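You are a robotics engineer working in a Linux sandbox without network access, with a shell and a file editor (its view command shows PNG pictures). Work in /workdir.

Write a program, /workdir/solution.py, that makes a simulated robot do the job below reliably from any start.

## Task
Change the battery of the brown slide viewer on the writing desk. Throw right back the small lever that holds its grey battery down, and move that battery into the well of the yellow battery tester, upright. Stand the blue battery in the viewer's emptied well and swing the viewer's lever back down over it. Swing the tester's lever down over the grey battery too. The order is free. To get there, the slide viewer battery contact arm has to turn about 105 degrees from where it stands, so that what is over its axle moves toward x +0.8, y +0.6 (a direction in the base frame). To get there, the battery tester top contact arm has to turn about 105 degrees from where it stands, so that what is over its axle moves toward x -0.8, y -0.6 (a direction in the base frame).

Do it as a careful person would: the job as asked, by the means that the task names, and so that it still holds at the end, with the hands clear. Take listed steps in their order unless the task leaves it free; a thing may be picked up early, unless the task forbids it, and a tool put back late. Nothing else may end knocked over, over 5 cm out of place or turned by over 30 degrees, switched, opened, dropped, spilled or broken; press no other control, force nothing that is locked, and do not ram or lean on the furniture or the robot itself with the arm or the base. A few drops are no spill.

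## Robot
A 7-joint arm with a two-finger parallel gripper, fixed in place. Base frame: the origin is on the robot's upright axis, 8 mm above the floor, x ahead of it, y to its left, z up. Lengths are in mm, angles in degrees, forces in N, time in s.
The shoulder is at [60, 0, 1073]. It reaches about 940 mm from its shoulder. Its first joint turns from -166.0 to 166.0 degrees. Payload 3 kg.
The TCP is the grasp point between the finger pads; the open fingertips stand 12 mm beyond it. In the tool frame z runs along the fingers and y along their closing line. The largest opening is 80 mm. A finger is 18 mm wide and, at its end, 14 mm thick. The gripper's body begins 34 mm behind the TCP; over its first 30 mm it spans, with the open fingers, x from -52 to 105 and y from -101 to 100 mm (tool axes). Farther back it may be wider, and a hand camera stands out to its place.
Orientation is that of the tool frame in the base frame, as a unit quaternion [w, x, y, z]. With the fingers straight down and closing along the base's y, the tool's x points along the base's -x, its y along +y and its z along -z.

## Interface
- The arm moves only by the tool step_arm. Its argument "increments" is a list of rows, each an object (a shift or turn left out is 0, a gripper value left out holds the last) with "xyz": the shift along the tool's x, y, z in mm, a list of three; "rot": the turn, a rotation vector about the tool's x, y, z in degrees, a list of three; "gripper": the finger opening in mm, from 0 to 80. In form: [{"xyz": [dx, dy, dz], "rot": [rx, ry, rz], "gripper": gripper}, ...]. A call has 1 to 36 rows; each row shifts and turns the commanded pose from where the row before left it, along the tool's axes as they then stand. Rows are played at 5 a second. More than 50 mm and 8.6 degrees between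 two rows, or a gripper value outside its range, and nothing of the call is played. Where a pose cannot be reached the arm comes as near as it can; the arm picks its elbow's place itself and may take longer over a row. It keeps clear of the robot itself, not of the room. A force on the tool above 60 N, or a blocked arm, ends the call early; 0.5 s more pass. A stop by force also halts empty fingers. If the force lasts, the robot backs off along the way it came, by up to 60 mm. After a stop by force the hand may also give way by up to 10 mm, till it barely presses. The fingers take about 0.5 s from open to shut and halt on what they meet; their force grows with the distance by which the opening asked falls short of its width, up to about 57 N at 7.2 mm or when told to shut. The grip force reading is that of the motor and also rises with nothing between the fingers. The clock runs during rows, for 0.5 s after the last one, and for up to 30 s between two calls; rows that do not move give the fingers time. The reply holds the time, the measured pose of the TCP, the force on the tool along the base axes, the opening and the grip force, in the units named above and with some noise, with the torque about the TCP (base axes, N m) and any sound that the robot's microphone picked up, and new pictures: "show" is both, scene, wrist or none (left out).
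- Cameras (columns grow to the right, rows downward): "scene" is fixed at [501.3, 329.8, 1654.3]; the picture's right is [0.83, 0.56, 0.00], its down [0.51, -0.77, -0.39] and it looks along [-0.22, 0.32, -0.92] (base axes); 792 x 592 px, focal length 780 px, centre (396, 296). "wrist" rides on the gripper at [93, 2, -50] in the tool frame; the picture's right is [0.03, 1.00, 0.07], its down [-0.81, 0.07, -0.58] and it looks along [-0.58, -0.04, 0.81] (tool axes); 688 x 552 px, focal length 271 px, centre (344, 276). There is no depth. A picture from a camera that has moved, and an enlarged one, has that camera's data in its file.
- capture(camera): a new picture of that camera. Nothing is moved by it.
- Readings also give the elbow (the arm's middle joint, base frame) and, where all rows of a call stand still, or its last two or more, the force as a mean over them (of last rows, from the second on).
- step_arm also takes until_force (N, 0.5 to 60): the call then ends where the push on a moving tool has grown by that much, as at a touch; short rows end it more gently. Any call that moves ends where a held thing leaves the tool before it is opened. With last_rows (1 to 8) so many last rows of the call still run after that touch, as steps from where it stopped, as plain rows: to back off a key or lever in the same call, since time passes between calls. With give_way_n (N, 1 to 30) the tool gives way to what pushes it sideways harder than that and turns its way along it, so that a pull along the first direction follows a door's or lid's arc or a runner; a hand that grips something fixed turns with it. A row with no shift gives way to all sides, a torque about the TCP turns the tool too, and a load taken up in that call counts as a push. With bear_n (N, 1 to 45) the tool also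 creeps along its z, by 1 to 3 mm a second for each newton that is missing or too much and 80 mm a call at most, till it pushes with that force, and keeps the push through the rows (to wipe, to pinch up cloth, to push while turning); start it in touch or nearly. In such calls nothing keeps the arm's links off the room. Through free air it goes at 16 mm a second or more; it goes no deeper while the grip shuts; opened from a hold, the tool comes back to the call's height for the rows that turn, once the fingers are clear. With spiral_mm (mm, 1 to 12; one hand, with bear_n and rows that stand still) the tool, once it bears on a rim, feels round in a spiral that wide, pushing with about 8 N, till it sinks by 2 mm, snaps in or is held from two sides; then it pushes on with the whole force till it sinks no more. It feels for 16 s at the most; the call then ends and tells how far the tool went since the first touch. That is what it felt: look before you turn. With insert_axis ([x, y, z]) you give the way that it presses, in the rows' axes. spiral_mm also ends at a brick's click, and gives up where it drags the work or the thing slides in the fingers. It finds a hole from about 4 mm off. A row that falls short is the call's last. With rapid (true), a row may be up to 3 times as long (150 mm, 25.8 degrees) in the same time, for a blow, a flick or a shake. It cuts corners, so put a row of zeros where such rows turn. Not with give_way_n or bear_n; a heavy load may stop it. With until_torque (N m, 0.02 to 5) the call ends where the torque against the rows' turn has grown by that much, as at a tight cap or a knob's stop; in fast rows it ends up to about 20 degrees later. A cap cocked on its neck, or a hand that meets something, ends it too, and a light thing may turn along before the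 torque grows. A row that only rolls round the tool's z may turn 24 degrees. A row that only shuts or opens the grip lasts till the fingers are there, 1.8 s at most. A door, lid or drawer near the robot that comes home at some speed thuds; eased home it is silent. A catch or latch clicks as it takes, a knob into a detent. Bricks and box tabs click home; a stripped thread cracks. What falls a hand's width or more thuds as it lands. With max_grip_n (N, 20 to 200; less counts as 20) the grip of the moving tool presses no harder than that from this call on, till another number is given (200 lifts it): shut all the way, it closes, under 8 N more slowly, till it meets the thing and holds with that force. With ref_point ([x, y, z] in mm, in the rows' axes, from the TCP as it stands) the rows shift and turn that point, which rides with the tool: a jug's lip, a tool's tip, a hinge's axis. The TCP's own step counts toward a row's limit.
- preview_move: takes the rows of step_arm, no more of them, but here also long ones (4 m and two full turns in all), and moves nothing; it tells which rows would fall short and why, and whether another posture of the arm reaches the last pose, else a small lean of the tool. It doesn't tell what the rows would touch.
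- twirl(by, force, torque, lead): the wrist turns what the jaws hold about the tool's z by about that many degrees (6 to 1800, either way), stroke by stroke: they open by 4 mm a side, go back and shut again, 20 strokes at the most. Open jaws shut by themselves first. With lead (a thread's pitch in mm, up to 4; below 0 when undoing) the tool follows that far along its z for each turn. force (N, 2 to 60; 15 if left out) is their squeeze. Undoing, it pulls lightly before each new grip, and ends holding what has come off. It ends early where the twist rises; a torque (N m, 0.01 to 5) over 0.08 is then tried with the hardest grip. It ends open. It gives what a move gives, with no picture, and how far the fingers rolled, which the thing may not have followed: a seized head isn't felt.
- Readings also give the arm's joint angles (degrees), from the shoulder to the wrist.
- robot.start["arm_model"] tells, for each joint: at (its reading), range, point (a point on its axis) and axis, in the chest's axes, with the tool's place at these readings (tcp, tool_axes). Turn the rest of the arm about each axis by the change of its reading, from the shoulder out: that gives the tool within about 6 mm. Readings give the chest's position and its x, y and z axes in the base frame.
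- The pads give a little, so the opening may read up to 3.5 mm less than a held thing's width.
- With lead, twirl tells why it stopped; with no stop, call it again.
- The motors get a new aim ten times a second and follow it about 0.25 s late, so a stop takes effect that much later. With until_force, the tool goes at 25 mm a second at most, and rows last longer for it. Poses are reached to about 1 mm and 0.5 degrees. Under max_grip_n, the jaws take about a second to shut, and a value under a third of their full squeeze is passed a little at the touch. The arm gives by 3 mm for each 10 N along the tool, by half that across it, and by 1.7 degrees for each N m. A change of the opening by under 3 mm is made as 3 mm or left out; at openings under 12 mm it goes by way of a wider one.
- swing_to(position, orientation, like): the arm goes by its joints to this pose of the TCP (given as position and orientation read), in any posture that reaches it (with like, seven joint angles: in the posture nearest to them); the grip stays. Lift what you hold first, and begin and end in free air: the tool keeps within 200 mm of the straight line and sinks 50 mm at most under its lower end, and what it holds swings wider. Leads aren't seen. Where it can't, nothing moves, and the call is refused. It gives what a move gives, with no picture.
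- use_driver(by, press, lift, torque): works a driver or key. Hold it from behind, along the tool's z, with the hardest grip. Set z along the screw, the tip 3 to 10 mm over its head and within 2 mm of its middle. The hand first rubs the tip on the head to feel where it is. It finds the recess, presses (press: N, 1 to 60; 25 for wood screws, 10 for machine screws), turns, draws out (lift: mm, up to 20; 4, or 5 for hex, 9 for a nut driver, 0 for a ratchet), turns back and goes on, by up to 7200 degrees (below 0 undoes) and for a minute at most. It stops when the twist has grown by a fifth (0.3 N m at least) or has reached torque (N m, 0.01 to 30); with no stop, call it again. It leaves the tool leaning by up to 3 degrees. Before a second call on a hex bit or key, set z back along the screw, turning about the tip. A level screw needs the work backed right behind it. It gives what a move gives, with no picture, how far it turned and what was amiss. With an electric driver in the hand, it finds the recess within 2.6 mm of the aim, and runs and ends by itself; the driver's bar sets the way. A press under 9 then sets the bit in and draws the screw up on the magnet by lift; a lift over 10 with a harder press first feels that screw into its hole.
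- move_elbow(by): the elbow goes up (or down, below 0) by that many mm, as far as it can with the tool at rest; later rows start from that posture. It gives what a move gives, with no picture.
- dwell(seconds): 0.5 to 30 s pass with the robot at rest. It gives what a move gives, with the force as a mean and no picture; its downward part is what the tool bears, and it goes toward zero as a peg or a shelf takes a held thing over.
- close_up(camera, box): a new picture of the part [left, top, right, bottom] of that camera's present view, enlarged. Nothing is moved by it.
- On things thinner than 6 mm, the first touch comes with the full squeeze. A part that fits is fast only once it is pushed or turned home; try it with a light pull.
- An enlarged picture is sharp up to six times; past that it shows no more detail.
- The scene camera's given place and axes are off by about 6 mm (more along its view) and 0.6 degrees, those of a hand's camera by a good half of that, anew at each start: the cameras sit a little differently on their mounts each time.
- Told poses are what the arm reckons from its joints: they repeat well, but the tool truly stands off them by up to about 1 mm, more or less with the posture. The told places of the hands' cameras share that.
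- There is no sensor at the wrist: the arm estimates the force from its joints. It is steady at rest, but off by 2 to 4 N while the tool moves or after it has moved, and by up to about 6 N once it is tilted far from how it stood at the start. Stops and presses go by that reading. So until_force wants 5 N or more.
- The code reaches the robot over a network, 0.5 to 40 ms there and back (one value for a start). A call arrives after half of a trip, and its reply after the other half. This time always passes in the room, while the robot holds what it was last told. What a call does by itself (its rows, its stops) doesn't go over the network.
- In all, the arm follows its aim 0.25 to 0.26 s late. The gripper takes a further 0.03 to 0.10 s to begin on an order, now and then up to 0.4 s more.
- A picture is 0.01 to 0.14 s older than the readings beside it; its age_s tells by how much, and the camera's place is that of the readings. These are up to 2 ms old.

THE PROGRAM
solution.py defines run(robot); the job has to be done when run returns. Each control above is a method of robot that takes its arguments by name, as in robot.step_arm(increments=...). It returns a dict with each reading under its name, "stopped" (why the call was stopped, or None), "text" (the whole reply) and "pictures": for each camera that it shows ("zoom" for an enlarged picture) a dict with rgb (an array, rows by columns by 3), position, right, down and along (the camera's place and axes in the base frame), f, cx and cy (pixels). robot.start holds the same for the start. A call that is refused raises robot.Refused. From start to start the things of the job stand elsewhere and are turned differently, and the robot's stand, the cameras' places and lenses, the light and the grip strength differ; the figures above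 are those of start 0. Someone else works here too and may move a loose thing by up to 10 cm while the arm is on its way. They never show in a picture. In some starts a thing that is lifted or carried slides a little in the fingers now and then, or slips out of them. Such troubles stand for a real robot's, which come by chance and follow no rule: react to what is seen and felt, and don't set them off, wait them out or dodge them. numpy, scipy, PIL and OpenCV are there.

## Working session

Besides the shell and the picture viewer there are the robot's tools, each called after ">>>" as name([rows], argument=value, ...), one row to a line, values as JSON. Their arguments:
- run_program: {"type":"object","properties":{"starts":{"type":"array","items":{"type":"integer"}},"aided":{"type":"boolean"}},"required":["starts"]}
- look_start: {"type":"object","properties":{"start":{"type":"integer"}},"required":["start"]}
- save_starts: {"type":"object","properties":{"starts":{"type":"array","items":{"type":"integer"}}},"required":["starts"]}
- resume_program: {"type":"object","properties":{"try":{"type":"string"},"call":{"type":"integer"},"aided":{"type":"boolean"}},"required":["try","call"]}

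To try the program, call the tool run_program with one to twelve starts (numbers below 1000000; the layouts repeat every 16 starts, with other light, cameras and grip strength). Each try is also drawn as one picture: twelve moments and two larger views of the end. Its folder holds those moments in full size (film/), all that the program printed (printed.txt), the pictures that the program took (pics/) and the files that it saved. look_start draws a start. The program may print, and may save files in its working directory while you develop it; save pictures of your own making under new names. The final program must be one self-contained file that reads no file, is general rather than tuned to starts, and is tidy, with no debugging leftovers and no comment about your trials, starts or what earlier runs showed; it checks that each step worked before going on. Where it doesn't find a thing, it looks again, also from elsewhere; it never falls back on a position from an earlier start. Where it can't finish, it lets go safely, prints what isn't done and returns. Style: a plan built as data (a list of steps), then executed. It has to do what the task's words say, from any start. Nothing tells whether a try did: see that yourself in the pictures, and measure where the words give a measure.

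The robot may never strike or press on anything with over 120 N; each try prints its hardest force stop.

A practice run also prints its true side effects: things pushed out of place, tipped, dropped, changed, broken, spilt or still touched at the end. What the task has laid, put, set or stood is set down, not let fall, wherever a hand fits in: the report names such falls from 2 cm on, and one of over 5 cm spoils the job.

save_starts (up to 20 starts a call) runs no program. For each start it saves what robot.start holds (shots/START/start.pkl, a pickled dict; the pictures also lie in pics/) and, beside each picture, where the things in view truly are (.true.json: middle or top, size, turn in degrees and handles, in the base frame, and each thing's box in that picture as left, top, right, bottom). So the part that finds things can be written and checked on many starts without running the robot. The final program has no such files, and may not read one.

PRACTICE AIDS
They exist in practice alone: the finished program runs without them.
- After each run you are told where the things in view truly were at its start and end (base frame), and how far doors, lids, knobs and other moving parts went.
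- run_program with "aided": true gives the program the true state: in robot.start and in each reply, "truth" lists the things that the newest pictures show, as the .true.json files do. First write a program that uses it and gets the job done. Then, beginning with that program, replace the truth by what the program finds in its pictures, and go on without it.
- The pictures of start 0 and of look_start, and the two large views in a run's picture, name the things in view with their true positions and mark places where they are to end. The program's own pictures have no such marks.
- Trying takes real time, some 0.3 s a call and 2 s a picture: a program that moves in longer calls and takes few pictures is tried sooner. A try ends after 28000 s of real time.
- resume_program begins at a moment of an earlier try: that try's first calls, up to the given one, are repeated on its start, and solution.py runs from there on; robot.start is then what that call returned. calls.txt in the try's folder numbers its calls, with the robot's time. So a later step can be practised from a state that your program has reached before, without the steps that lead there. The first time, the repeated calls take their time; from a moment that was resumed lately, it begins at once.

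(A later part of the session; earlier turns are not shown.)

```bash
cd /workdir && sed -n 330,860p solution.py
```

```text
    def cues_at(self, points):
        pixels = self.project(points)
        return sample(self.cues, pixels) * self.inside(pixels)[..., None]


def sample(image, pixels):
    flat = pixels.reshape(len(pixels), -1, 2).astype(np.float32)
    values = cv2.remap(image, flat, None, cv2.INTER_LINEAR, borderMode=cv2.BORDER_REPLICATE)
    return values.reshape(pixels.shape[:-1] + image.shape[2:])


Outline = namedtuple("Outline", "index side points along outward")
Match = namedtuple("Match", "view index side rays pixel expected")


def outline(model, state, view, blockers=()):
    """The points of the model's outline that this view should show."""
    points, along, faces, radius = model.place(state)
    sight = points - view.eye
    facing = (faces * sight[:, None]).sum(2) < 0
    side = np.where(facing[:, 0], 1.0, -1.0)
    across = np.cross(along, unit(sight))
    outward = unit(across) * side[:, None]
    points = points + outward * radius[:, None]
    index = np.flatnonzero((facing[:, 0] != facing[:, 1]) & (norm(across) > 0.3)
                           & view.inside(view.project(points)))
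    for solid in model.solids(state) + view.blockers + list(blockers):
        index = index[~solid.hides(view.eye, points[index] + 0.2 * outward[index])]
    return Outline(index, side[index], points[index], along[index], outward[index])


def match(model, state, view, window, blockers=()):
    """For each point of the outline, the best edge within the window across it."""
    line = outline(model, state, view, blockers)
    if len(line.index) == 0:
        return Match(view, line.index, line.side, np.zeros((0, 3)), 1.0, line.index)
    pixel = view.pixel_size(line.points)
    window = max(window, 2 * pixel)
    step = max(pixel / 2, window / 25)
    across = np.arange(-window - 8 * step, window + 8.5 * step, step)
    strip = (line.points[:, None, None] + across[:, None, None] * line.outward[:, None, None]
             + np.linspace(-0.8, 0.8, 5)[:, None] * line.along[:, None, None])
    profile = sample(view.cues, view.project(strip)).mean(2)
    drop = -6.25 * gaussian_filter1d(profile, 2.5, axis=1, order=1)
    cue = model.cues[line.index]
    strength = np.where(cue.any(1)[:, None], (drop * cue[:, None]).sum(2), norm(drop))
    before, here, after = strength[:, :-2], strength[:, 1:-1], strength[:, 2:]
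    offsets = across[1:-1]
    peaks = (here > before) & (here >= after) & (here > 0.04) & (abs(offsets) <= window)
    best = np.argmax(peaks * np.sqrt(abs(here)) * np.exp(-0.7 * (offsets / window) ** 2), 1)
    pick = np.arange(len(best)), best
    bend = np.minimum(before[pick] - 2 * here[pick] + after[pick], -1e-9)
    offset = offsets[best] + step * (before[pick] - after[pick]) / (2 * bend)
    found = peaks[pick]
    rays = unit(line.points + offset[:, None] * line.outward - view.eye)
    return Match(view, line.index[found], line.side[found], rays[found], pixel, line.index)


def misfit(model, state, matches):
    """How far each matched edge lies outside the model's outline."""
    points, along, _, radius = model.place(state)
    errors = []
    for m in matches:
        sight = points[m.index] - m.view.eye
        outward = unit(np.cross(along[m.index], sight)) * m.side[:, None]
        errors.append((outward * m.rays).sum(1) * norm(sight) - radius[m.index])
    return np.concatenate(errors)


Fit = namedtuple("Fit", "state quality")


def fit(model, guess, spread, views, windows, blockers=(), seed=0):
    """Refine a guess whose spread is given for each entry, or as rows of likely changes.

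    The fit's quality is the share of the outline that was found; hiding doesn't raise it.
    """
    guess, spread = np.array(guess, float), np.array(spread, float)
    basis = np.diag(spread)[spread > 0] if spread.ndim == 1 else spread
    shift = np.random.default_rng(seed).normal(size=len(basis)) * bool(seed)
    for window in windows:
        matches = [match(model, guess + shift @ basis, v, window, blockers) for v in views]
        noise = np.concatenate([np.full(len(m.index), 0.12 + 0.4 * m.pixel) for m in matches])
        if len(noise) < 8:
            return Fit(guess, 0.0)
        for tolerance in (window / 2, window / 4, window / 8, window / 8):
            state = guess + shift @ basis
            error = misfit(model, state, matches)
            slope = np.array([misfit(model, state + b / 100, matches) - error for b in basis]) * 100
            weight = (2 * noise) ** -2 / (1 + (error / np.maximum(noise, tolerance)) ** 2) ** 2
            shift -= np.linalg.solve((slope * weight) @ slope.T + np.eye(len(basis)),
                                     (slope * weight) @ error + shift)
    state = guess + shift @ basis
    agreement = np.exp(-0.5 * (misfit(model, state, matches) / (1.5 * noise)) ** 2).sum()
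    at_first = sum(len(outline(model, guess, view, blockers).index) for view in views)
    return Fit(state, agreement / max(sum(len(m.expected) for m in matches), 0.8 * at_first, 20))


def best_fit(fits):
    return max(fits, key=lambda f: f.quality, default=Fit(None, 0.0))


def refit(model, guess, spreads, views, blockers):
    """Fit from several starting points; a wider spread counts only if it is clearly better."""
    best = Fit(guess, -1.0)
    for spread in spreads:
        tries = (fit(model, guess, spread, views, windows, blockers, seed)
                 for seed in range(5) for windows in ((2, 1, 0.6), (7, 4, 2, 1, 0.6)))
        found = best_fit(tries)
        if found.quality > best.quality + model.DOUBT:
            best = found
        if best.quality > 0.75:
            break
    return best


def is_red(cues):
    return cues[..., 0] > 0.33


def is_blue(cues):
    return (cues[..., 0] < 0) & (cues[..., 1] < -0.07)


def is_grey(cues):
    return (norm(cues[..., :2]) < 0.12) & (cues[..., 2] > 0.5)


def spots(views, test, heights):
    """The middles of the narrow places at these heights whose colour passes the test."""
    first, second = views
    masks = [cv2.morphologyEx(test(cv2.medianBlur(view.cues, 3)).astype(np.uint8), cv2.MORPH_TOPHAT,
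                              np.ones([int(view.f / 9) | 1] * 2)) for view in views]
    pixels = np.argwhere(masks[0])[:, ::-1]
    if len(pixels) == 0:
        return []
    rays = first.rays(pixels[::1 + len(pixels) // 4000])
    points = first.eye + rays[:, None] * np.arange(120, 720, 4)[:, None]
    pixels = second.project(points)
    points = points[(sample(masks[1], pixels) > 0) & second.inside(pixels)]
    points = points[(heights[0] < points[:, 2]) & (points[:, 2] < heights[1]) & first.shows(points)]
    middles = []
    while len(points):
        middle = points[0]
        for _ in range(5):
            near = norm(points - middle) < 32
            middle = points[near].mean(0)
        if near.sum() >= 10:
            middles.append(middle)
        points = points[~near]
    return middles


def evenly_lit(image):
    level = np.log(image + 20.0)
    detail = level - cv2.GaussianBlur(level, (0, 0), 25)
    return np.clip(128 + 100 * detail, 0, 255).astype(np.uint8)


def relief(views, middle, half=220, cell=1.5, levels=64):
    """The surface around this point of the desk, from two views side by side.

    Returns a grid of points, and which of them could be measured.
    """
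    first, second = views
    base = second.eye - first.eye
    along, across = unit(at_height(base, 0)), unit(np.cross(Z, base))
    wide = half + levels * cell
    grid = (middle + np.arange(-wide, wide, cell)[:, None] * along
            + np.arange(-half, half, cell)[:, None, None] * across)
    matcher = cv2.StereoSGBM_create(-levels, 2 * levels, 7, P1=1200, P2=8000, disp12MaxDiff=1,
                                    uniquenessRatio=10, speckleWindowSize=40, speckleRange=2,
                                    mode=cv2.STEREO_SGBM_MODE_HH)
    images = [evenly_lit(sample(view.rgb, view.project(grid))) for view in views]
    shift = matcher.compute(*images) / 16 * cell
    points = grid + (first.eye - grid) * (shift / np.maximum(shift + norm(base), 1))[..., None]
    seen = first.shows(grid) & second.shows(grid)
    return points, (shift > -levels * cell) & (distance_transform_edt(seen) > 5)


# ------------------------------------------------------------------- robot

class Arm:
    """Moves the tool through poses of the base frame."""

    REACH = 702     # of the wrist from the shoulder, with the elbow still bent

    def __init__(self, robot):
        self.robot = robot
        joints = robot.start["arm_model"]
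        self.shoulder = np.add(robot.start["chest position"], joints["point"][0])
        self.middle_twist = -np.mean(joints["range"][-1])
        self.read(robot.start)
        self.aim = self.home = self.pose

    def read(self, reply):
        axes = Rotation.from_quat(np.roll(reply["orientation"], -1)).as_matrix()
        self.pose = Pose(np.array(reply["position"]), axes)
        self.opening, self.joints = reply["grip_width"], reply["joint angles"]
        return reply.get("stopped")

    def bearing(self, point):
        return yaw_of(point - self.shoulder)

    def twist(self, pose):
        """How far the last joint stands from the middle of its range."""
        return wrap(yaw_of(pose.R[:, 1]) - 90 - self.bearing(pose.p) - self.middle_twist)

    def reaches(self, pose):
        wrist = (pose.p - self.shoulder) @ pose.R - 207 * Z
        stretch = np.hypot(norm(wrist[:2]) - 88, wrist[2])
        return 260 < stretch < self.REACH and abs(self.twist(pose)) < 162

    def follow(self, poses, step=40, opening=None, **options):
        """Go through the poses by step a row. Returns why the arm stopped early, or None."""
        rows, at, stopped = [], self.aim, None
        for pose in poses:
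            count = int(max(1, *np.ceil(at.offset(pose) / (step, 8))))
            shift, swing = (pose.p - at.p) / count, rotvec_of(at.R.T @ pose.R) / count
            for _ in range(count):
                rows.append({"xyz": (shift @ at.R).tolist(), "rot": swing.tolist()})
                at = Pose(at.p + shift, at.R @ turn(swing))
        if opening is not None:
            rows[0]["gripper"] = opening
        while rows and not stopped:
            stopped = self.read(self.robot.step_arm(increments=rows[:36], **options))
            rows = rows[36:]
        trust = 1.0 if stopped or (at.offset(self.pose) > (2.5, 1.1)).any() else 0.3
        self.aim = Pose(at.p + trust * (self.pose.p - at.p),
                        at.R @ turn(trust * rotvec_of(at.R.T @ self.pose.R)))
        return stopped

    def go(self, *poses, within=25.0, **options):
        """Go through the poses and make sure of arriving."""
        for path in (poses, poses[-1:], poses[-1:]):
            stopped = self.follow(path, **options)
            if stopped:
                raise Failure(f"the arm stopped: {stopped}")
            if self.pose.offset(poses[-1]).max() < within:
                return
        if self.pose.offset(poses[-1]).max() > within + 1.5:
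            raise Failure("the arm falls short of its aim")

    def creep(self, pose, within=25.0):
        """Go to the pose slowly, and give up on meeting something."""
        self.go(pose, within=within, step=5, until_force=GUARD)

    def grip(self, opening):
        if self.read(self.robot.step_arm(increments=[{"gripper": opening}], max_grip_n=60)):
            self.aim = self.pose

    def lift_elbow(self):
        """Bring the elbow back up if it has wandered off sideways."""
        if abs(self.joints[2]) > 40:
            self.read(self.robot.move_elbow(by=200))
            self.aim = self.pose

    def rest(self):
        self.read(self.robot.dwell(seconds=0.5))


def finger_solids(pose, opening):
    return [Solid(block, pose.p + pose.R[:, 1] * side * opening / 2, pose.R * (1, side, 1))
            for block in FINGER for side in (1, -1)]


def place_of(picture):
    return Pose(np.array(picture["position"]),
                np.column_stack([picture["right"], picture["down"], picture["along"]]))


class Camera:
    """The hand camera. Its told place and its colours are corrected by how it shows the fingers."""

    def __init__(self, robot, arm):
        self.robot, self.arm = robot, arm
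        picture = robot.capture(camera="wrist")["pictures"]["wrist"]
        self.correction, self.white = Pose(np.zeros(3), np.eye(3)), np.ones(3)
        self.mount = arm.pose.inverse().carry(place_of(picture))
        self.field = View(picture, *self.mount)

    def look(self, points=None, border=15):
        """A picture: all that the camera sees, or the part with these points enlarged."""
        self.arm.rest()
        tool, size = self.arm.pose, self.field.size
        share = 1.0
        if points is not None:
            pixels = np.clip(self.field.project((points - tool.p) @ tool.R), 0, size)
            lo, hi = pixels.min(0) - border, pixels.max(0) + border
            share = max(*(hi - lo) / size, 0.18)
        if share < 0.9:
            corner = np.clip((lo + hi - share * size) / 2, 0, (1 - share) * size)
            box = [int(v) for v in (*corner, *(corner + share * size))]
            reply = self.robot.close_up(camera="wrist", box=box)
        else:
            reply = self.robot.capture(camera="wrist")
        picture, = reply["pictures"].values()
        return View(picture, *place_of(picture).carry(self.correction), self.white)

    def fit_fingers(self, opening, spread, windows, nudges):
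        self.arm.grip(opening)
        tool = self.arm.pose
        border = 60 + 4 * max(nudges)
        views = [self.look(tool.p[None] + side * (opening / 2 + 8) * tool.R[:, 1], border)
                 for side in (1, -1)]
        tool, told = self.arm.pose, Pose(views[1].eye, views[1].axes)
        model = FingerModel(PAD_EDGES, tool, told.p, self.arm.opening)
        found = best_fit(fit(model, np.r_[told.R @ nudge, 0, 0, 0], spread, views, windows)
                         for nudge in itertools.product(nudges, nudges, np.multiply(nudges, 1.8)))
        if found.quality < 0.55:
            raise Failure("the fingers can't be made out in the picture")
        (origin,), (axes,), _ = model.frames(found.state)
        self.mount = Pose(origin, axes).inverse().carry(told)
        self.correction = self.correction.carry(told.inverse().carry(tool.carry(self.mount)))
        self.field.eye, self.field.axes = self.mount

    def calibrate(self):
        self.fit_fingers(34, (5, 5, 5, 0, 0, 0), (4, 2, 1), (0, -3, 3, -6, 6, -9, 9))
        self.fit_fingers(80, (3, 3, 3, 0.35, 0.35, 0.35), (2, 1, 0.5), (0, -1, 1))
        colours = sample(self.look().rgb, self.field.project(WHITE_SHANKS)) + 1.0
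        white = np.where(colours.max(1) < 245, 1, 0.01) @ colours
        self.white = white / white.mean()


# ------------------------------------------------------------------ things

class Thing:
    """Something on the desk, and the state of its model as last seen."""

    def __init__(self, name, model, colour):
        self.name, self.model, self.colour = name, model, colour
        self.state = None

    def solids(self):
        return [] if self.state is None else self.model.solids(self.state)

    def points(self):
        return self.model.place(self.state)[0]

    def at_rest(self, state):
        """The nearest state in which the thing can stay by itself."""
        return state


class Device(Thing):
    """The viewer or the tester."""

    SIZE, HEIGHTS = 80, (-250, 250)
    ROUGH = (8, 8, 8, 10, 0.06, 6)
    STEREO = ((3, 3, 3, 3, 0.02, 4),)
    SINGLE = ((2, 2, 0.5, 1.5, 0, 3), (5, 5, 1, 4, 0, 15))

    def __init__(self, name, model, angle):
        super().__init__(name, model, is_red)
        self.first_angle = angle

    well = property(lambda self: self.state[:3])
    yaw = property(lambda self: self.state[3])
    scale = property(lambda self: self.state[4])
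    angle = property(lambda self: self.first_angle if self.state is None else self.state[5])
    middle = property(lambda self: self.well + 30 * Z)

    def guesses(self, spot, scale):
        """States that put the lever's middle at this spot."""
        for yaw in range(0, 360, 8):
            state = np.array([0, 0, 0, yaw, scale, self.angle], float)
            state[:3] = spot - self.model.on_lever(state, 21)
            yield state

    def likeness(self, state, view):
        """How well the colours in the view suit the model's parts."""
        return 4 * (view.cues_at(self.model.place(state)[0]) * self.model.cues).sum(1).mean()

    def looks_right(self, state, views):
        tip = self.model.on_lever(state, 37)[None]
        return 0.8 < state[4] < 1.2 and any(view.cues_at(tip)[0, 0] > 0.2 for view in views)

    def lever_grip(self, angle, pitch):
        """The pose that holds the lever by its sides, near its end."""
        axes = tool_axes(self.yaw, pitch)
        return Pose(self.model.on_lever(np.r_[self.state[:5], angle], 36) - 3 * axes[:, 2], axes)


class Battery(Thing):
    SIZE, HEIGHTS = 25, (-15, 140)
    ROUGH = (6, 6, 6, 0.15, 0.15, 0.15, 0)
    STEREO = ((3, 3, 2, 0, 0, 0, 0), (4, 4, 4, 0.15, 0.15, 0.15, 0))
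    SINGLE = ((2, 2, 0.5, 0, 0, 0, 0), (3, 3, 1, 0.1, 0.1, 0.1, 0))

    def __init__(self, name, cue, colour, seats):
        super().__init__(name, BatteryModel(cue), colour)
        self.seats = seats      # the devices that it may be in, the likeliest first

    foot = property(lambda self: self.state[:3])
    up = property(lambda self: unit(self.state[3:6]))
    scale = property(lambda self: self.state[6])
    top = property(lambda self: self.foot + self.up * self.scale * BatteryModel.LENGTH)
    middle = property(lambda self: (self.foot + self.top) / 2)

    def guesses(self, spot, scale):
        """States, standing or lying, that put the sleeve's middle at this spot."""
        for up in (Z, *map(heading, range(0, 360, 12))):
            yield np.r_[spot - 20 * scale * up, up, scale]

    def likeness(self, state, view):
        """Whether the sleeve has its colour, stands out by it, and ends in a lighter band."""
        up = unit(state[3:6])
        side = unit(np.cross(up, state[:3] - view.eye))
        axes = state[6] * np.array([up, side, np.cross(up, side)])
        sleeve, band, beside = (
            view.cues_at(state[:3] + np.array(list(itertools.product(*patch))) @ axes)
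            for patch in ((range(4, 34, 3), range(-4, 5), [6]), (range(39, 48), range(-4, 5), [6]),
                          (range(3, 46, 6), (-13, 13), [0])))
        coloured = min(2 * self.colour(sleeve).mean(), 1)   # the rest may be lettering
        lighter = np.quantile(band[:, 2], 0.6) - np.quantile(sleeve[:, 2], 0.35)
        return coloured - self.colour(beside).mean() / 4 + 3 * np.clip(lighter, -0.15, 0.15)

    def looks_right(self, state, views):
        return any(self.likeness(state, view) > 1.1 for view in views)

    def at_rest(self, state):
        leaning = unit(state[3:6])
        up = Z if leaning[2] > 0.8 else unit(at_height(leaning, 0))
        return np.r_[state[:3] + (leaning - up) * state[6] * BatteryModel.LENGTH / 2, up, state[6]]

    def carried(self, pose, state):
        """A state given in this pose's frame."""
        return np.r_[pose.p + pose.R @ state[:3], pose.R @ state[3:6], state[6]]

    def pinched(self, tool):
        """Its state in the tool's frame once the pads have closed on its sides or on its ends."""
        hold = self.carried(tool.inverse(), self.state)
        up = hold[3:6] * (Y if abs(hold[4]) > 0.9 else X + Z)
        hold = self.carried(Pose(np.zeros(3), turn_onto(hold[3:6], up)), hold)
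        hold[1] = -hold[4] * norm(self.middle - self.foot)
        return hold

    def width(self, hold):
        """How far it keeps the fingers apart when so held."""
        return self.scale * (BatteryModel.LENGTH if abs(hold[4]) > 0.9 else 2 * BatteryModel.RADIUS)

    def play(self, pivot, looseness):
        """The likely changes of its state in a grip at this point."""
        shifts = np.diag([0.5 * looseness, 0.5 * looseness, 3, 0, 0, 0, 0])[:3]
        swings = [np.r_[np.cross(axis, self.foot - pivot), np.cross(axis, self.up), 0]
                  for axis in (X, Y, Z)]
        return np.vstack([shifts, 0.01 * looseness * np.array(swings)])

    def stands_in(self, device):
        off = self.foot - device.well + 15 * (self.up - Z)      # at the well's mouth
        return norm(off[:2]) < 6.5 and abs(off[2]) < 5 and self.up[2] > np.cos(np.radians(10))


# --------------------------------------------------------------- workplace

FOUND, SEEN = 0.55, 0.45    # fit qualities that identify a thing, and that confirm it
FILLED = 0.5                # the fit quality that tells a full well from an empty one
READY, LOOSE = 32, 20       # finger openings for taking hold, and for letting go in a well

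# Where to look from, in turn: farther out, to the left, and the turn of the hand.
STATIONS = ((0, 0, 0), (-130, 170, 0), (-130, -170, 0), (-40, 190, -70), (-40, -190, 70),
            (-220, 0, 0), (0, 420, 0), (0, -420, 0), (100, 100, -90), (100, -100, 90),
            (-300, 500, 0), (-300, -500, 0))


class Workplace:
    """What is known of the desk, and how to look at it and move over it."""

    def __init__(self, robot):
        self.arm = Arm(robot)
        self.camera = Camera(robot, self.arm)
        self.viewer = Device("slide viewer", VIEWER, SHUT)
        self.tester = Device("battery tester", TESTER, BACK)
        self.grey = Battery("grey battery", ANY, is_grey, [self.viewer])
        self.blue = Battery("blue battery", PALE, is_blue, [])
        self.things = self.viewer, self.tester, self.grey, self.blue
        self.held = self.hold = None    # the battery in the fingers, and its state in tool axes
        self.overview = None
        self.clutter = np.zeros((0, 3))     # points on whatever else stands about

        # Until a device is measured: the middle of the scene camera's view, well below the hand.
        self.desk, self.scale = self.arm.home.p[2] - 330, 1.0
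        scene = robot.start["pictures"]["scene"]
        view = View(scene, *place_of(scene))
        self.centre = view.on_level(view.centre, self.desk)

    def solids(self, *apart):
        return [s for thing in self.things if thing not in apart for s in thing.solids()]

    def hand(self, pose):
        """The solids of the hand without its fingers."""
        return [*(Solid(block, *pose) for block in (PALM, *WRIST)),
                Solid(CAMERA_CASE, *pose.carry(self.camera.mount))]

    def room(self, pose, openings, obstacles, finger_obstacles):
        """What the hand has to spare at this pose, beyond a safety margin."""
        spare, fingers = [], [s for opening in openings for s in finger_solids(pose, opening)]
        for parts, others, margin in ((self.hand(pose), obstacles, 3.5),
                                      (fingers, finger_obstacles, 0.5)):
            lowest = min(part.points[:, 2].min() - part.radius for part in parts)
            spare.append(min(gap(parts, others), lowest - self.desk) - margin)
        return min(spare)

    def crowded(self, pose, opening):
        """Whether the hand meets clutter on its way down to this pose."""
        return any((part.distance(self.clutter - by * Z) < 5).sum() > 10
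                   for part in self.hand(pose) + finger_solids(pose, opening) for by in (0, 30))

    def aloft(self, pose):
        """The pose, raised until the hand and its load pass over the viewer's open lever."""
        lowest = min(pose.p[2] - (62 if self.held else 12), pose.carry(self.camera.mount).p[2] - 20)
        return pose.raised(max(self.desk + 180 * self.scale + 13 - lowest, 0))

    def rise(self):
        above = self.aloft(self.arm.aim)
        if above.p[2] > self.arm.aim.p[2] + 5:
            self.arm.go(above, step=25)

    def travel(self, pose, opening=None):
        """Go over to above the pose."""
        self.rise()
        start, end = self.arm.aim, self.aloft(pose)
        path = [end]
        twists = self.arm.twist(start), self.arm.twist(end)
        if np.ptp(twists) > 100:
            halfway = (start.p + end.p) / 2
            yaw = self.arm.bearing(halfway) + self.arm.middle_twist + np.mean(twists)
            path.insert(0, Pose(halfway, tool_axes(yaw, 10)))
        self.arm.go(*path, step=30 if self.held else 45, opening=opening)
        self.arm.lift_elbow()
```

```bash
cd /workdir && sed -n 860,1420p solution.py
```

```text
        self.arm.lift_elbow()

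    def look(self, points=None):
        view = self.camera.look(points)
        tool = self.arm.pose
        view.blockers = finger_solids(tool, self.arm.opening) + [Solid(PALM, *tool)]
        if self.held:
            self.held.state = self.held.carried(tool, self.hold)
        return view

    def stereo_poses(self, target, yaw, height):
        """Two poses side by side from which the camera looks at the target toward yaw."""
        axes = tool_axes(yaw, 0)
        eye = axes @ self.camera.mount.p
        for lean in (0.55, 0.7, 0.85, 0.4, 1.0, 0.25, 1.2):
            back = lean * (height + eye[2] - target[2]) * heading(yaw)
            poses = [Pose(at_height(target - back - eye + side * axes[:, 1], height), axes)
                     for side in (-55, 55)]
            if all(map(self.arm.reaches, poses)):
                return sorted(poses, key=lambda pose: norm(pose.p - self.arm.pose.p))
        return []

    def photograph(self, poses, points=None):
        views = []
        for pose in poses:
            self.travel(pose, opening=None if self.held else 80)
            views.append(self.look(points))
            views[-1].blockers += self.held.solids() if self.held else []
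        return views

    def inspect(self, thing):
        """Measure a thing where it was last seen. Returns the views, or None if it is gone."""
        def shown(poses):
            points, hidden = thing.points(), False
            for pose, solid in itertools.product(poses, self.solids(thing, self.held)):
                hidden |= solid.hides(pose.carry(self.camera.mount).p, points)
            enough = 0.7 if isinstance(thing, Device) else 1
            return min(1 - np.mean(hidden), enough) if poses else -1

        front = thing.yaw if isinstance(thing, Device) else self.arm.bearing(thing.middle)
        height = self.aloft(Pose(thing.middle, tool_axes(front, 0))).p[2]
        poses = max((self.stereo_poses(thing.middle, front + by, height)
                     for by in (0, -45, 45, -90, 90, 135, 180)), key=shown)
        if not poses:
            return None
        views = self.photograph(poses, thing.points())
        if (self.confirm(thing, thing.state, views)
                or self.confirm(thing, self.recognise(thing, views, thing.middle), views)):
            return views
        return None

    def credible(self, thing, state, views):
        """Whether the colours suit this state, and no device stands in its place."""
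        middle = thing.model.place(state)[0].mean(0)
        devices = self.solids(thing, self.grey, self.blue)
        return all(s.distance(middle) > 2 for s in devices) and thing.looks_right(state, views)

    def confirm(self, thing, guess, views):
        """Whether close views bear the guess out. If so, the thing's state is noted."""
        if guess is None:
            return False
        blockers = self.solids(thing, self.held)
        rough = fit(thing.model, guess, thing.ROUGH, views, (10, 10, 6, 6, 3, 1.5), blockers)
        found = best_fit(refit(thing.model, thing.at_rest(state), thing.STEREO, views, blockers)
                         for state in (guess, rough.state))
        if found.quality < FOUND or not self.credible(thing, found.state, views):
            return False
        thing.state = found.state
        if isinstance(thing, Device):
            self.centre, self.scale = thing.middle, thing.scale
            self.desk = thing.well[2] - thing.scale * thing.model.floor
        return True

    def recognise(self, thing, views, near):
        """The state in which two views seem to show the thing, or None."""
        others = [t.middle for t in self.things
                  if type(t) is type(thing) and t is not thing and t.state is not None]
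        blockers = self.solids(thing, self.held)
        places = [spot for spot in spots(views, thing.colour, np.add(thing.HEIGHTS, self.desk))
                  if all(norm(spot - other) > thing.SIZE for other in others)]
        best, choice = SEEN, None
        for spot in sorted(places, key=lambda spot: norm(spot - near))[:40]:
            guesses = sorted(thing.guesses(spot, self.scale),
                             key=lambda guess: -sum(thing.likeness(guess, view) for view in views))
            for guess in guesses[:8]:
                found = fit(thing.model, guess, thing.ROUGH, views, (10, 6, 3, 1.5), blockers)
                merit = found.quality - (norm(spot - near) / 1000) ** 2
                if merit > best and self.credible(thing, found.state, views):
                    best, choice = merit, found.state
            if best > 0.65:
                break
        return choice

    def overviews(self, near, fresh):
        """Pairs of wide views of the desk, from one station after the other."""
        if self.overview and not fresh:
            yield self.overview
        for out, left, by in STATIONS:
            target = near + turn(Z * self.arm.bearing(near)) @ (out, left, 0)
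            poses = self.stereo_poses(target, self.arm.bearing(target) + by, self.desk + 310)
            if poses:
                self.overview = self.photograph(poses)
                yield self.overview

    def find(self, thing):
        """Measure a thing, searching the desk if need be. Returns the close views of it."""
        last, known = thing.state, thing.state is not None
        views = known and self.inspect(thing)
        if views:
            return views
        near = thing.middle if known else self.centre
        near = at_height(near, min(near[2], self.desk + 50))
        try:
            for overview in self.overviews(near, fresh=known):
                state = self.recognise(thing, overview, near)
                if state is not None:
                    thing.state = state
                    views = self.inspect(thing)
                    if views:
                        last = thing.state
                        return views
                    thing.state = last
        finally:
            thing.state = last
        raise Failure(f"the {thing.name} is nowhere to be seen")

    def look_into(self, device, battery):
        """Measure a device. Returns whether the battery is at its well."""
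        views = self.find(device)
        leans = [heading(device.yaw + by) for by in range(45, 360, 90)]
        ways = [(0 * Z, Z, FILLED),                                         # standing in it
                *((-2 * lean, Z + 0.3 * lean, FOUND) for lean in leans),    # leaning in a corner
                (RIM * device.scale * Z, Z, FOUND)]                         # standing on its rim
        for offset, up, needed in ways:
            guess = np.r_[device.well + offset, up, device.scale]
            found = refit(battery.model, guess, battery.STEREO, views, device.solids())
            if found.quality > needed:
                battery.state = found.state
                return True
        return False

    def find_battery(self, battery):
        """Measure a battery: in a well where it may be, or else wherever it is."""
        for device in battery.seats:
            if self.look_into(device, battery):
                battery.seats = [device]
                return
        battery.seats = []
        self.find(battery)

    def chart(self, near):
        """Note the clutter around this point. Returns places where the desk is bare."""
        middle = at_height(near, self.desk)
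        poses = self.stereo_poses(middle, self.arm.bearing(middle), self.desk + 280)
        if not poses:
            return np.zeros((0, 3))
        views = self.photograph(poses)
        points, measured = relief(views, middle)
        height = points[..., 2] - self.desk
        flat, tint = measured & (abs(height) < 12), views[0].cues_at(points)[..., :2]
        if not flat.any():
            return np.zeros((0, 3))
        plain = norm(tint - np.median(tint[flat], 0)) < 0.08
        raised = points[measured & (height > np.where(plain, 25, 12))]
        self.clutter = raised[np.all([s.distance(raised) > 15 for s in self.solids()], 0)]
        bare = distance_transform_edt(cv2.medianBlur((flat & plain).astype(np.uint8), 9)) > 24
        return points[::8, ::8][bare[::8, ::8]]

    def hidden(self, thing, view):
        return len(outline(thing.model, thing.state, view, self.solids(thing)).index) < 20

    def track(self, thing):
        """Measure a thing from where the hand is, unless it is hidden from there."""
        view = self.look(thing.points())
        if self.hidden(thing, view):
            return
        found = refit(thing.model, thing.state, thing.SINGLE, [view], self.solids(thing))
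        if found.quality < SEEN:
            raise Failure(f"the {thing.name} is not where it was")
        thing.state = found.state

    def track_hold(self):
        """Measure how the battery sits in the fingers: it may have slid down, or swung."""
        battery = self.held
        battery.state = battery.carried(self.arm.pose, self.hold)
        view = self.look(np.vstack([battery.middle + 35 * STAR, battery.foot - 20 * Z + 8 * STAR]))
        tool, others = self.arm.pose, self.solids(battery)
        if self.arm.opening < 7:
            raise Failure(f"the {battery.name} has left the fingers")
        if self.hidden(battery, view):
            return

        def search(swings, slides, looseness, windows):
            moves = (Pose(tool.p - slide * Z, tool.R @ turn(Y * swing))
                     for swing, slide in itertools.product(swings, slides))
            play = battery.play(tool.p, looseness)
            return best_fit(fit(battery.model, battery.carried(move, self.hold), play,
                                [view], windows, others) for move in moves)

        found = search([0], range(-6, 18, 2), 1, (2, 1, 0.6))
        if found.quality < 0.6:
            swung = search(range(-48, 49, 8), (0, 7), 6, (7, 4, 2, 1, 0.6))
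            found = swung if swung.quality > found.quality + 0.15 else found
        if found.quality < SEEN:
            raise Failure(f"the {battery.name} can't be made out in the fingers")
        battery.state = found.state
        self.hold = battery.carried(tool.inverse(), battery.state)


# ------------------------------------------------------------------ levers

def plan_stroke(place, device, goal):
    """The next turn of a lever toward goal that there is room for: its end angle and its poses."""
    obstacles = place.solids()
    bodies = [s for s in place.solids(place.grey, place.blue) if s.block not in LEVER]
    rest = goal - device.angle
    least = int(np.ceil(abs(rest) / 30))
    for count, pitch in itertools.product(range(least, least + 8), range(0, 40, 3)):
        angles = np.linspace(device.angle, device.angle + rest / count, 8)
        poses = [device.lever_grip(angle, pitch + angles.max() - angle) for angle in angles]
        ends = poses[0], poses[-1]
        if (all(place.arm.reaches(pose) for pose in ends)
                and all(place.room(pose, [READY], obstacles, bodies) > 1 for pose in ends)):
            return angles[-1], poses
    raise Failure(f"the hand can't get at the {device.name}'s lever")


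def lever_watch(place, device):
    """The pose with the fingers around the lever from which the camera sees most of it."""
    poses = [device.lever_grip(device.angle, pitch) for pitch in range(0, 40, 3)]
    return next(filter(place.arm.reaches, poses), poses[-1])


def swing_lever(place, device, goal):
    arm = place.arm
    place.find(device)
    if abs(device.angle - goal) < LEVER_PLAY:
        return
    beyond = goal + 3 * np.sign(goal - device.angle)
    plan_stroke(place, device, beyond)
    place.travel(lever_watch(place, device), opening=READY)
    for height in (30, 0):
        place.track(device)
        arm.creep(lever_watch(place, device).raised(height))
    place.track(device)
    for _ in range(12):
        angle, poses = plan_stroke(place, device, beyond)
        arm.go(poses[0], step=10, within=1.2)
        arm.grip(0)
        if not 11 < arm.opening / device.scale < 19:
            raise Failure(f"the fingers missed the {device.name}'s lever")
        arm.follow(poses[1:])
        arm.grip(READY)
        device.state[5] = np.clip(angle, SHUT, BACK)
        arm.go(lever_watch(place, device), step=10, within=2)
        place.track(device)
        if np.isclose(angle, beyond) and abs(device.angle - goal) < LEVER_PLAY:
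            return
    raise Failure(f"the {device.name}'s lever stands at {device.angle:.0f} degrees")


# --------------------------------------------------------------- batteries

Grip = namedtuple("Grip", "pose opening drawback")


def placing_pose(hold, foot, yaw, up=-Z):
    """The pose that puts a held battery's foot on this point.

    Its plus end points along up, in the axes of a hand with the fingers straight down.
    """
    axes = tool_axes(yaw, 0) @ turn_onto(hold[3:6], up)
    return Pose(foot - axes @ hold[:3], axes)


def room_from_above(place, pose, battery, *openings):
    if not (place.arm.reaches(pose) and place.arm.reaches(pose.raised(120))):
        return -np.inf
    obstacles, room = place.solids(battery), np.inf
    for by in (0, 25, 60):
        if room > -3:
            room = min(room, place.room(pose.raised(by), openings, obstacles, obstacles))
    return room


def plan_seating(place, battery, hold, device, least_room):
    """The merit of standing a battery so held in the well, and the hand's best heading for it."""
    best, choice = -100, None
    for by in sorted(range(-54, 55, 6), key=abs):
        pose, merit = placing_pose(hold, device.well, device.yaw + by), -abs(by) / 30
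        room = room_from_above(place, pose, battery, LOOSE) if merit > best else -np.inf
        if room > least_room:
            merit += min(room - 5, 0) - 20 * place.crowded(pose, LOOSE)
            if merit > best:
                best, choice = merit, device.yaw + by
    return best, choice


def standing_grips(battery, front):
    """Groups of grips by the upper end: with the middle of the pads, or else nearer their edge."""
    tilt = turn_onto(Z, battery.up)
    pitches = *range(18, 43, 4), *range(10, -31, -10)
    for (depth, short), pitch in itertools.product(((7, 0), (4, 0), (4, 5)), pitches):
        point = battery.top - depth * battery.up
        yield [Grip(Pose(point - short * heading(front + by), tilt @ tool_axes(front + by, pitch)),
                    READY, abs(by) / 60 + 3 * short) for by in sorted(range(-180, 180, 6), key=abs)]


def lying_grips(battery):
    """Groups of grips by the sides or by the ends."""
    along = yaw_of(battery.up)
    for side, pitch in itertools.product((0, 180, 90, -90), (-46, -54, 0, -20, 10, 20)):
        for depth in (25,) if side % 180 else (9, 5, 25, 38):
            point = battery.top - depth * battery.scale * battery.up + 9.7 * Z
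            yield [Grip(Pose(point, tool_axes(along + side + skew, pitch)),
                        LOOSE + 6 + 0.45 * (side % 180 + abs(skew)), abs(skew) / 8)
                   for skew in ((0,) if side % 180 else range(-36, 37, 12))
                   if abs(skew) < 2.5 * min(depth, 50 - depth)]


def plan_grip(place, battery, device):
    """The best grip for taking the battery, if possible one that also suits the well."""
    front = battery.seats[0].yaw if battery.seats else place.arm.bearing(battery.foot)
    best, choice = -np.inf, None
    for group in standing_grips(battery, front) if battery.up[2] > 0.8 else lying_grips(battery):
        hold = battery.pinched(group[0].pose)   # all grips of a group end up holding it alike
        worth = plan_seating(place, battery, hold, device, -1)[0]
        worth -= norm(group[0].pose.p - battery.middle) / 3
        for grip in group:
            merit = worth - grip.drawback
            if merit <= best:
                continue
            room = room_from_above(place, grip.pose, battery, grip.opening, battery.width(hold))
            if room > 0:
                merit += min(room - 10, 0) / 2 - 200 * place.crowded(grip.pose, grip.opening)
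                if merit > best:
                    best, choice = merit, grip
    if choice is None:
        raise Failure(f"the hand can't get at the {battery.name}")
    return choice


def lower(place, height):
    """Lower the held battery until its foot rests at this height. False if it stops above."""
    arm, battery = place.arm, place.held
    left = np.inf
    for _ in range(4):
        before, left = left, battery.carried(arm.pose, place.hold)[2] - height
        if left < 2 or before - left < 2:
            break
        arm.follow([arm.pose.raised(-left - 2)], step=3, until_force=TOUCH)
    place.track_hold()
    return battery.foot[2] - height < 4


def release(place, opening):
    place.arm.grip(opening)
    place.held = None
    place.arm.go(place.arm.aim.raised(30), step=10)


def take(place, battery, grip):
    arm = place.arm
    offset = grip.pose.p - battery.top
    place.travel(grip.pose, opening=grip.opening)
    for height in (35, 0):
        place.track(battery)
        pose = Pose(battery.top + offset, grip.pose.R)
        if room_from_above(place, pose, battery, grip.opening) < -3:
            raise Failure(f"there is less room beside the {battery.name} than it seemed")
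        arm.creep(pose.raised(height), within=1.5)
    place.track(battery)
    ground, hold = battery.foot[2], battery.pinched(arm.pose)
    arm.grip(0)
    if not -5 < arm.opening - battery.width(hold) < 3:
        arm.grip(grip.opening)
        raise Failure(f"the fingers missed the {battery.name}")
    place.held, place.hold = battery, hold
    arm.go(arm.aim.raised(25), step=8)
    place.track_hold()
    if (hold[:3] - place.hold[:3]) @ hold[3:6] > 7 and lower(place, ground):
        release(place, grip.opening)
        raise Failure(f"the {battery.name} slid in the fingers")


def resting_poses(place, spot):
    """Poses that stand the held battery here, or lay it with its plus end toward the robot."""
    bearing, scale = place.arm.bearing(spot), place.held.scale
    for up, by in itertools.product(STAR[STAR @ place.hold[3:6] > 0.5], (0, 60, -30, 150, -90)):
        direction = tool_axes(bearing + by, 0) @ up
        if direction[2] > 0.5:
            yield placing_pose(place.hold, spot, bearing + by, up)
        elif direction @ heading(bearing) < -0.8:
            foot = spot + scale * (BatteryModel.RADIUS * Z - BatteryModel.LENGTH / 2 * direction)
            yield placing_pose(place.hold, foot, bearing + by, up)


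def clear_poses(place, opening):
    """Poses that put the held battery on the bare desk, with as much room around it as can be."""
    origin = at_height(place.held.middle, place.desk)
    for left in (0, 200, -200):
        bare = place.chart(origin + left * heading(place.arm.bearing(origin) + 90))
        obstacles = np.vstack([place.clutter[::10], *(s.points for s in place.solids(place.held))])
        free = [min(norm((obstacles - spot)[:, :2]).min(), 130) for spot in bare]
        for spot in bare[np.argsort(norm(bare - origin) / 4 - free)]:
            for pose in resting_poses(place, at_height(spot, place.desk)):
                if (room_from_above(place, pose, place.held, opening) > -1
                        and not place.crowded(pose, opening)):
                    yield pose


def set_aside(place):
    battery, opening = place.held, place.arm.opening + 12
    pose = next(clear_poses(place, opening), None)
    if pose is None:
        raise Failure(f"there is no place to put the {battery.name} down")
    ground = battery.carried(pose, place.hold)[2]
    place.travel(pose)
    place.arm.creep(pose.raised(25), within=1.5)
    place.track_hold()
    if not lower(place, ground):
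        raise Failure(f"the {battery.name} doesn't come down on the desk")
    release(place, opening)
    battery.seats = []


def seat(place, device):
    arm, battery = place.arm, place.held

    def seated(nudge=0):
        yaw = plan_seating(place, battery, place.hold, device, -3)[1]
        if yaw is None:
            set_aside(place)
            raise Failure(f"the {battery.name} needs another grip")
        return placing_pose(place.hold, device.well + nudge * heading(device.yaw), yaw)

    battery.seats = [device] + [other for other in battery.seats if other is not device]
    place.travel(seated())
    place.track(device)
    arm.creep(seated().raised(55))
    for nudge in (0, 2, -2):
        place.track(device)
        place.track_hold()
        arm.creep(seated(nudge).raised(26), within=0.9)
        if lower(place, device.well[2]) and battery.stands_in(device):
            release(place, LOOSE)
            return
        arm.go(seated().raised(55), step=10)
    raise Failure(f"the {battery.name} won't go into the {device.name}")


# -------------------------------------------------------------------- plan

def calibrate(place):
    try:
        place.camera.calibrate()
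    except Failure:
        here = place.arm.aim    # the next look gets another background
        place.travel(Pose(here.p + at_height(place.centre - here.p, 0) / 4, turn(25 * Z) @ here.R))
        raise


def survey(place, *devices):
    for device in devices:
        place.find(device)


def throw_back(place, device):
    swing_lever(place, device, BACK)


def swing_down(place, device):
    swing_lever(place, device, SHUT)


def move_battery(place, battery, device):
    place.find(device)
    if not place.held:
        place.find_battery(battery)
        if battery.stands_in(device):
            return
        if device.angle < BACK - 10:
            throw_back(place, device)
        if not battery.seats:
            place.chart(battery.middle)
        take(place, battery, plan_grip(place, battery, device))
    seat(place, device)
    place.find_battery(battery)
    if not battery.stands_in(device):
        raise Failure(f"the {battery.name} doesn't stand in the {device.name}")


def check(place, battery, device):
    place.find_battery(battery)
    if not battery.stands_in(device):
        move_battery(place, battery, device)
    if device.angle > SHUT + LEVER_PLAY:
        swing_down(place, device)


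Step = namedtuple("Step", "text action things")

PLAN = [
    Step("measure where the hand camera sits", calibrate, ()),
    Step("find the tester and the viewer", survey, ("tester", "viewer")),
    Step("throw the viewer's lever back", throw_back, ("viewer",)),
    Step("move the grey battery into the tester", move_battery, ("grey", "tester")),
    Step("stand the blue battery in the viewer", move_battery, ("blue", "viewer")),
    Step("swing the viewer's lever down", swing_down, ("viewer",)),
    Step("swing the tester's lever down", swing_down, ("tester",)),
    Step("check the tester", check, ("grey", "tester")),
    Step("check the viewer", check, ("blue", "viewer")),
]


def back_off(place):
    """Let go of anything but a battery that is still in the fingers, and rise."""
    place.arm.rest()
    if place.held and place.arm.opening < 7:    # it has fallen: the search begins below the hand
        place.held.state = np.r_[at_height(place.arm.pose.p, place.desk), Z, place.held.scale]
        place.held = None
    if not place.held and place.arm.opening < LOOSE - 1:
        place.arm.grip(READY)
    place.rise()


def touch_down(place):
    """Put the held battery on whatever is below it."""
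    arm = place.arm
    arm.follow([Pose(at_height(arm.aim.p, place.desk + 15), arm.aim.R)], step=5, until_force=TOUCH)
    release(place, arm.opening + 12)


def perform(place, step, troubles):
    for _ in range(ATTEMPTS):
        try:
            step.action(place, *(getattr(place, name) for name in step.things))
            return True
        except troubles as trouble:
            print(f"Trying to {step.text}: {trouble}")
            with contextlib.suppress(*troubles):
                back_off(place)
    return False


def run(robot):
    troubles = Failure, robot.Refused
    place = Workplace(robot)
    steps = list(PLAN)
    while steps and perform(place, steps[0], troubles):
        steps.pop(0)
    for let_go in (set_aside, touch_down):
        if place.held:
            with contextlib.suppress(*troubles):
                let_go(place)
    with contextlib.suppress(*troubles):
        place.travel(place.arm.home)
    print("Not done: " + "; ".join(step.text for step in steps) if steps else "Done.")
```

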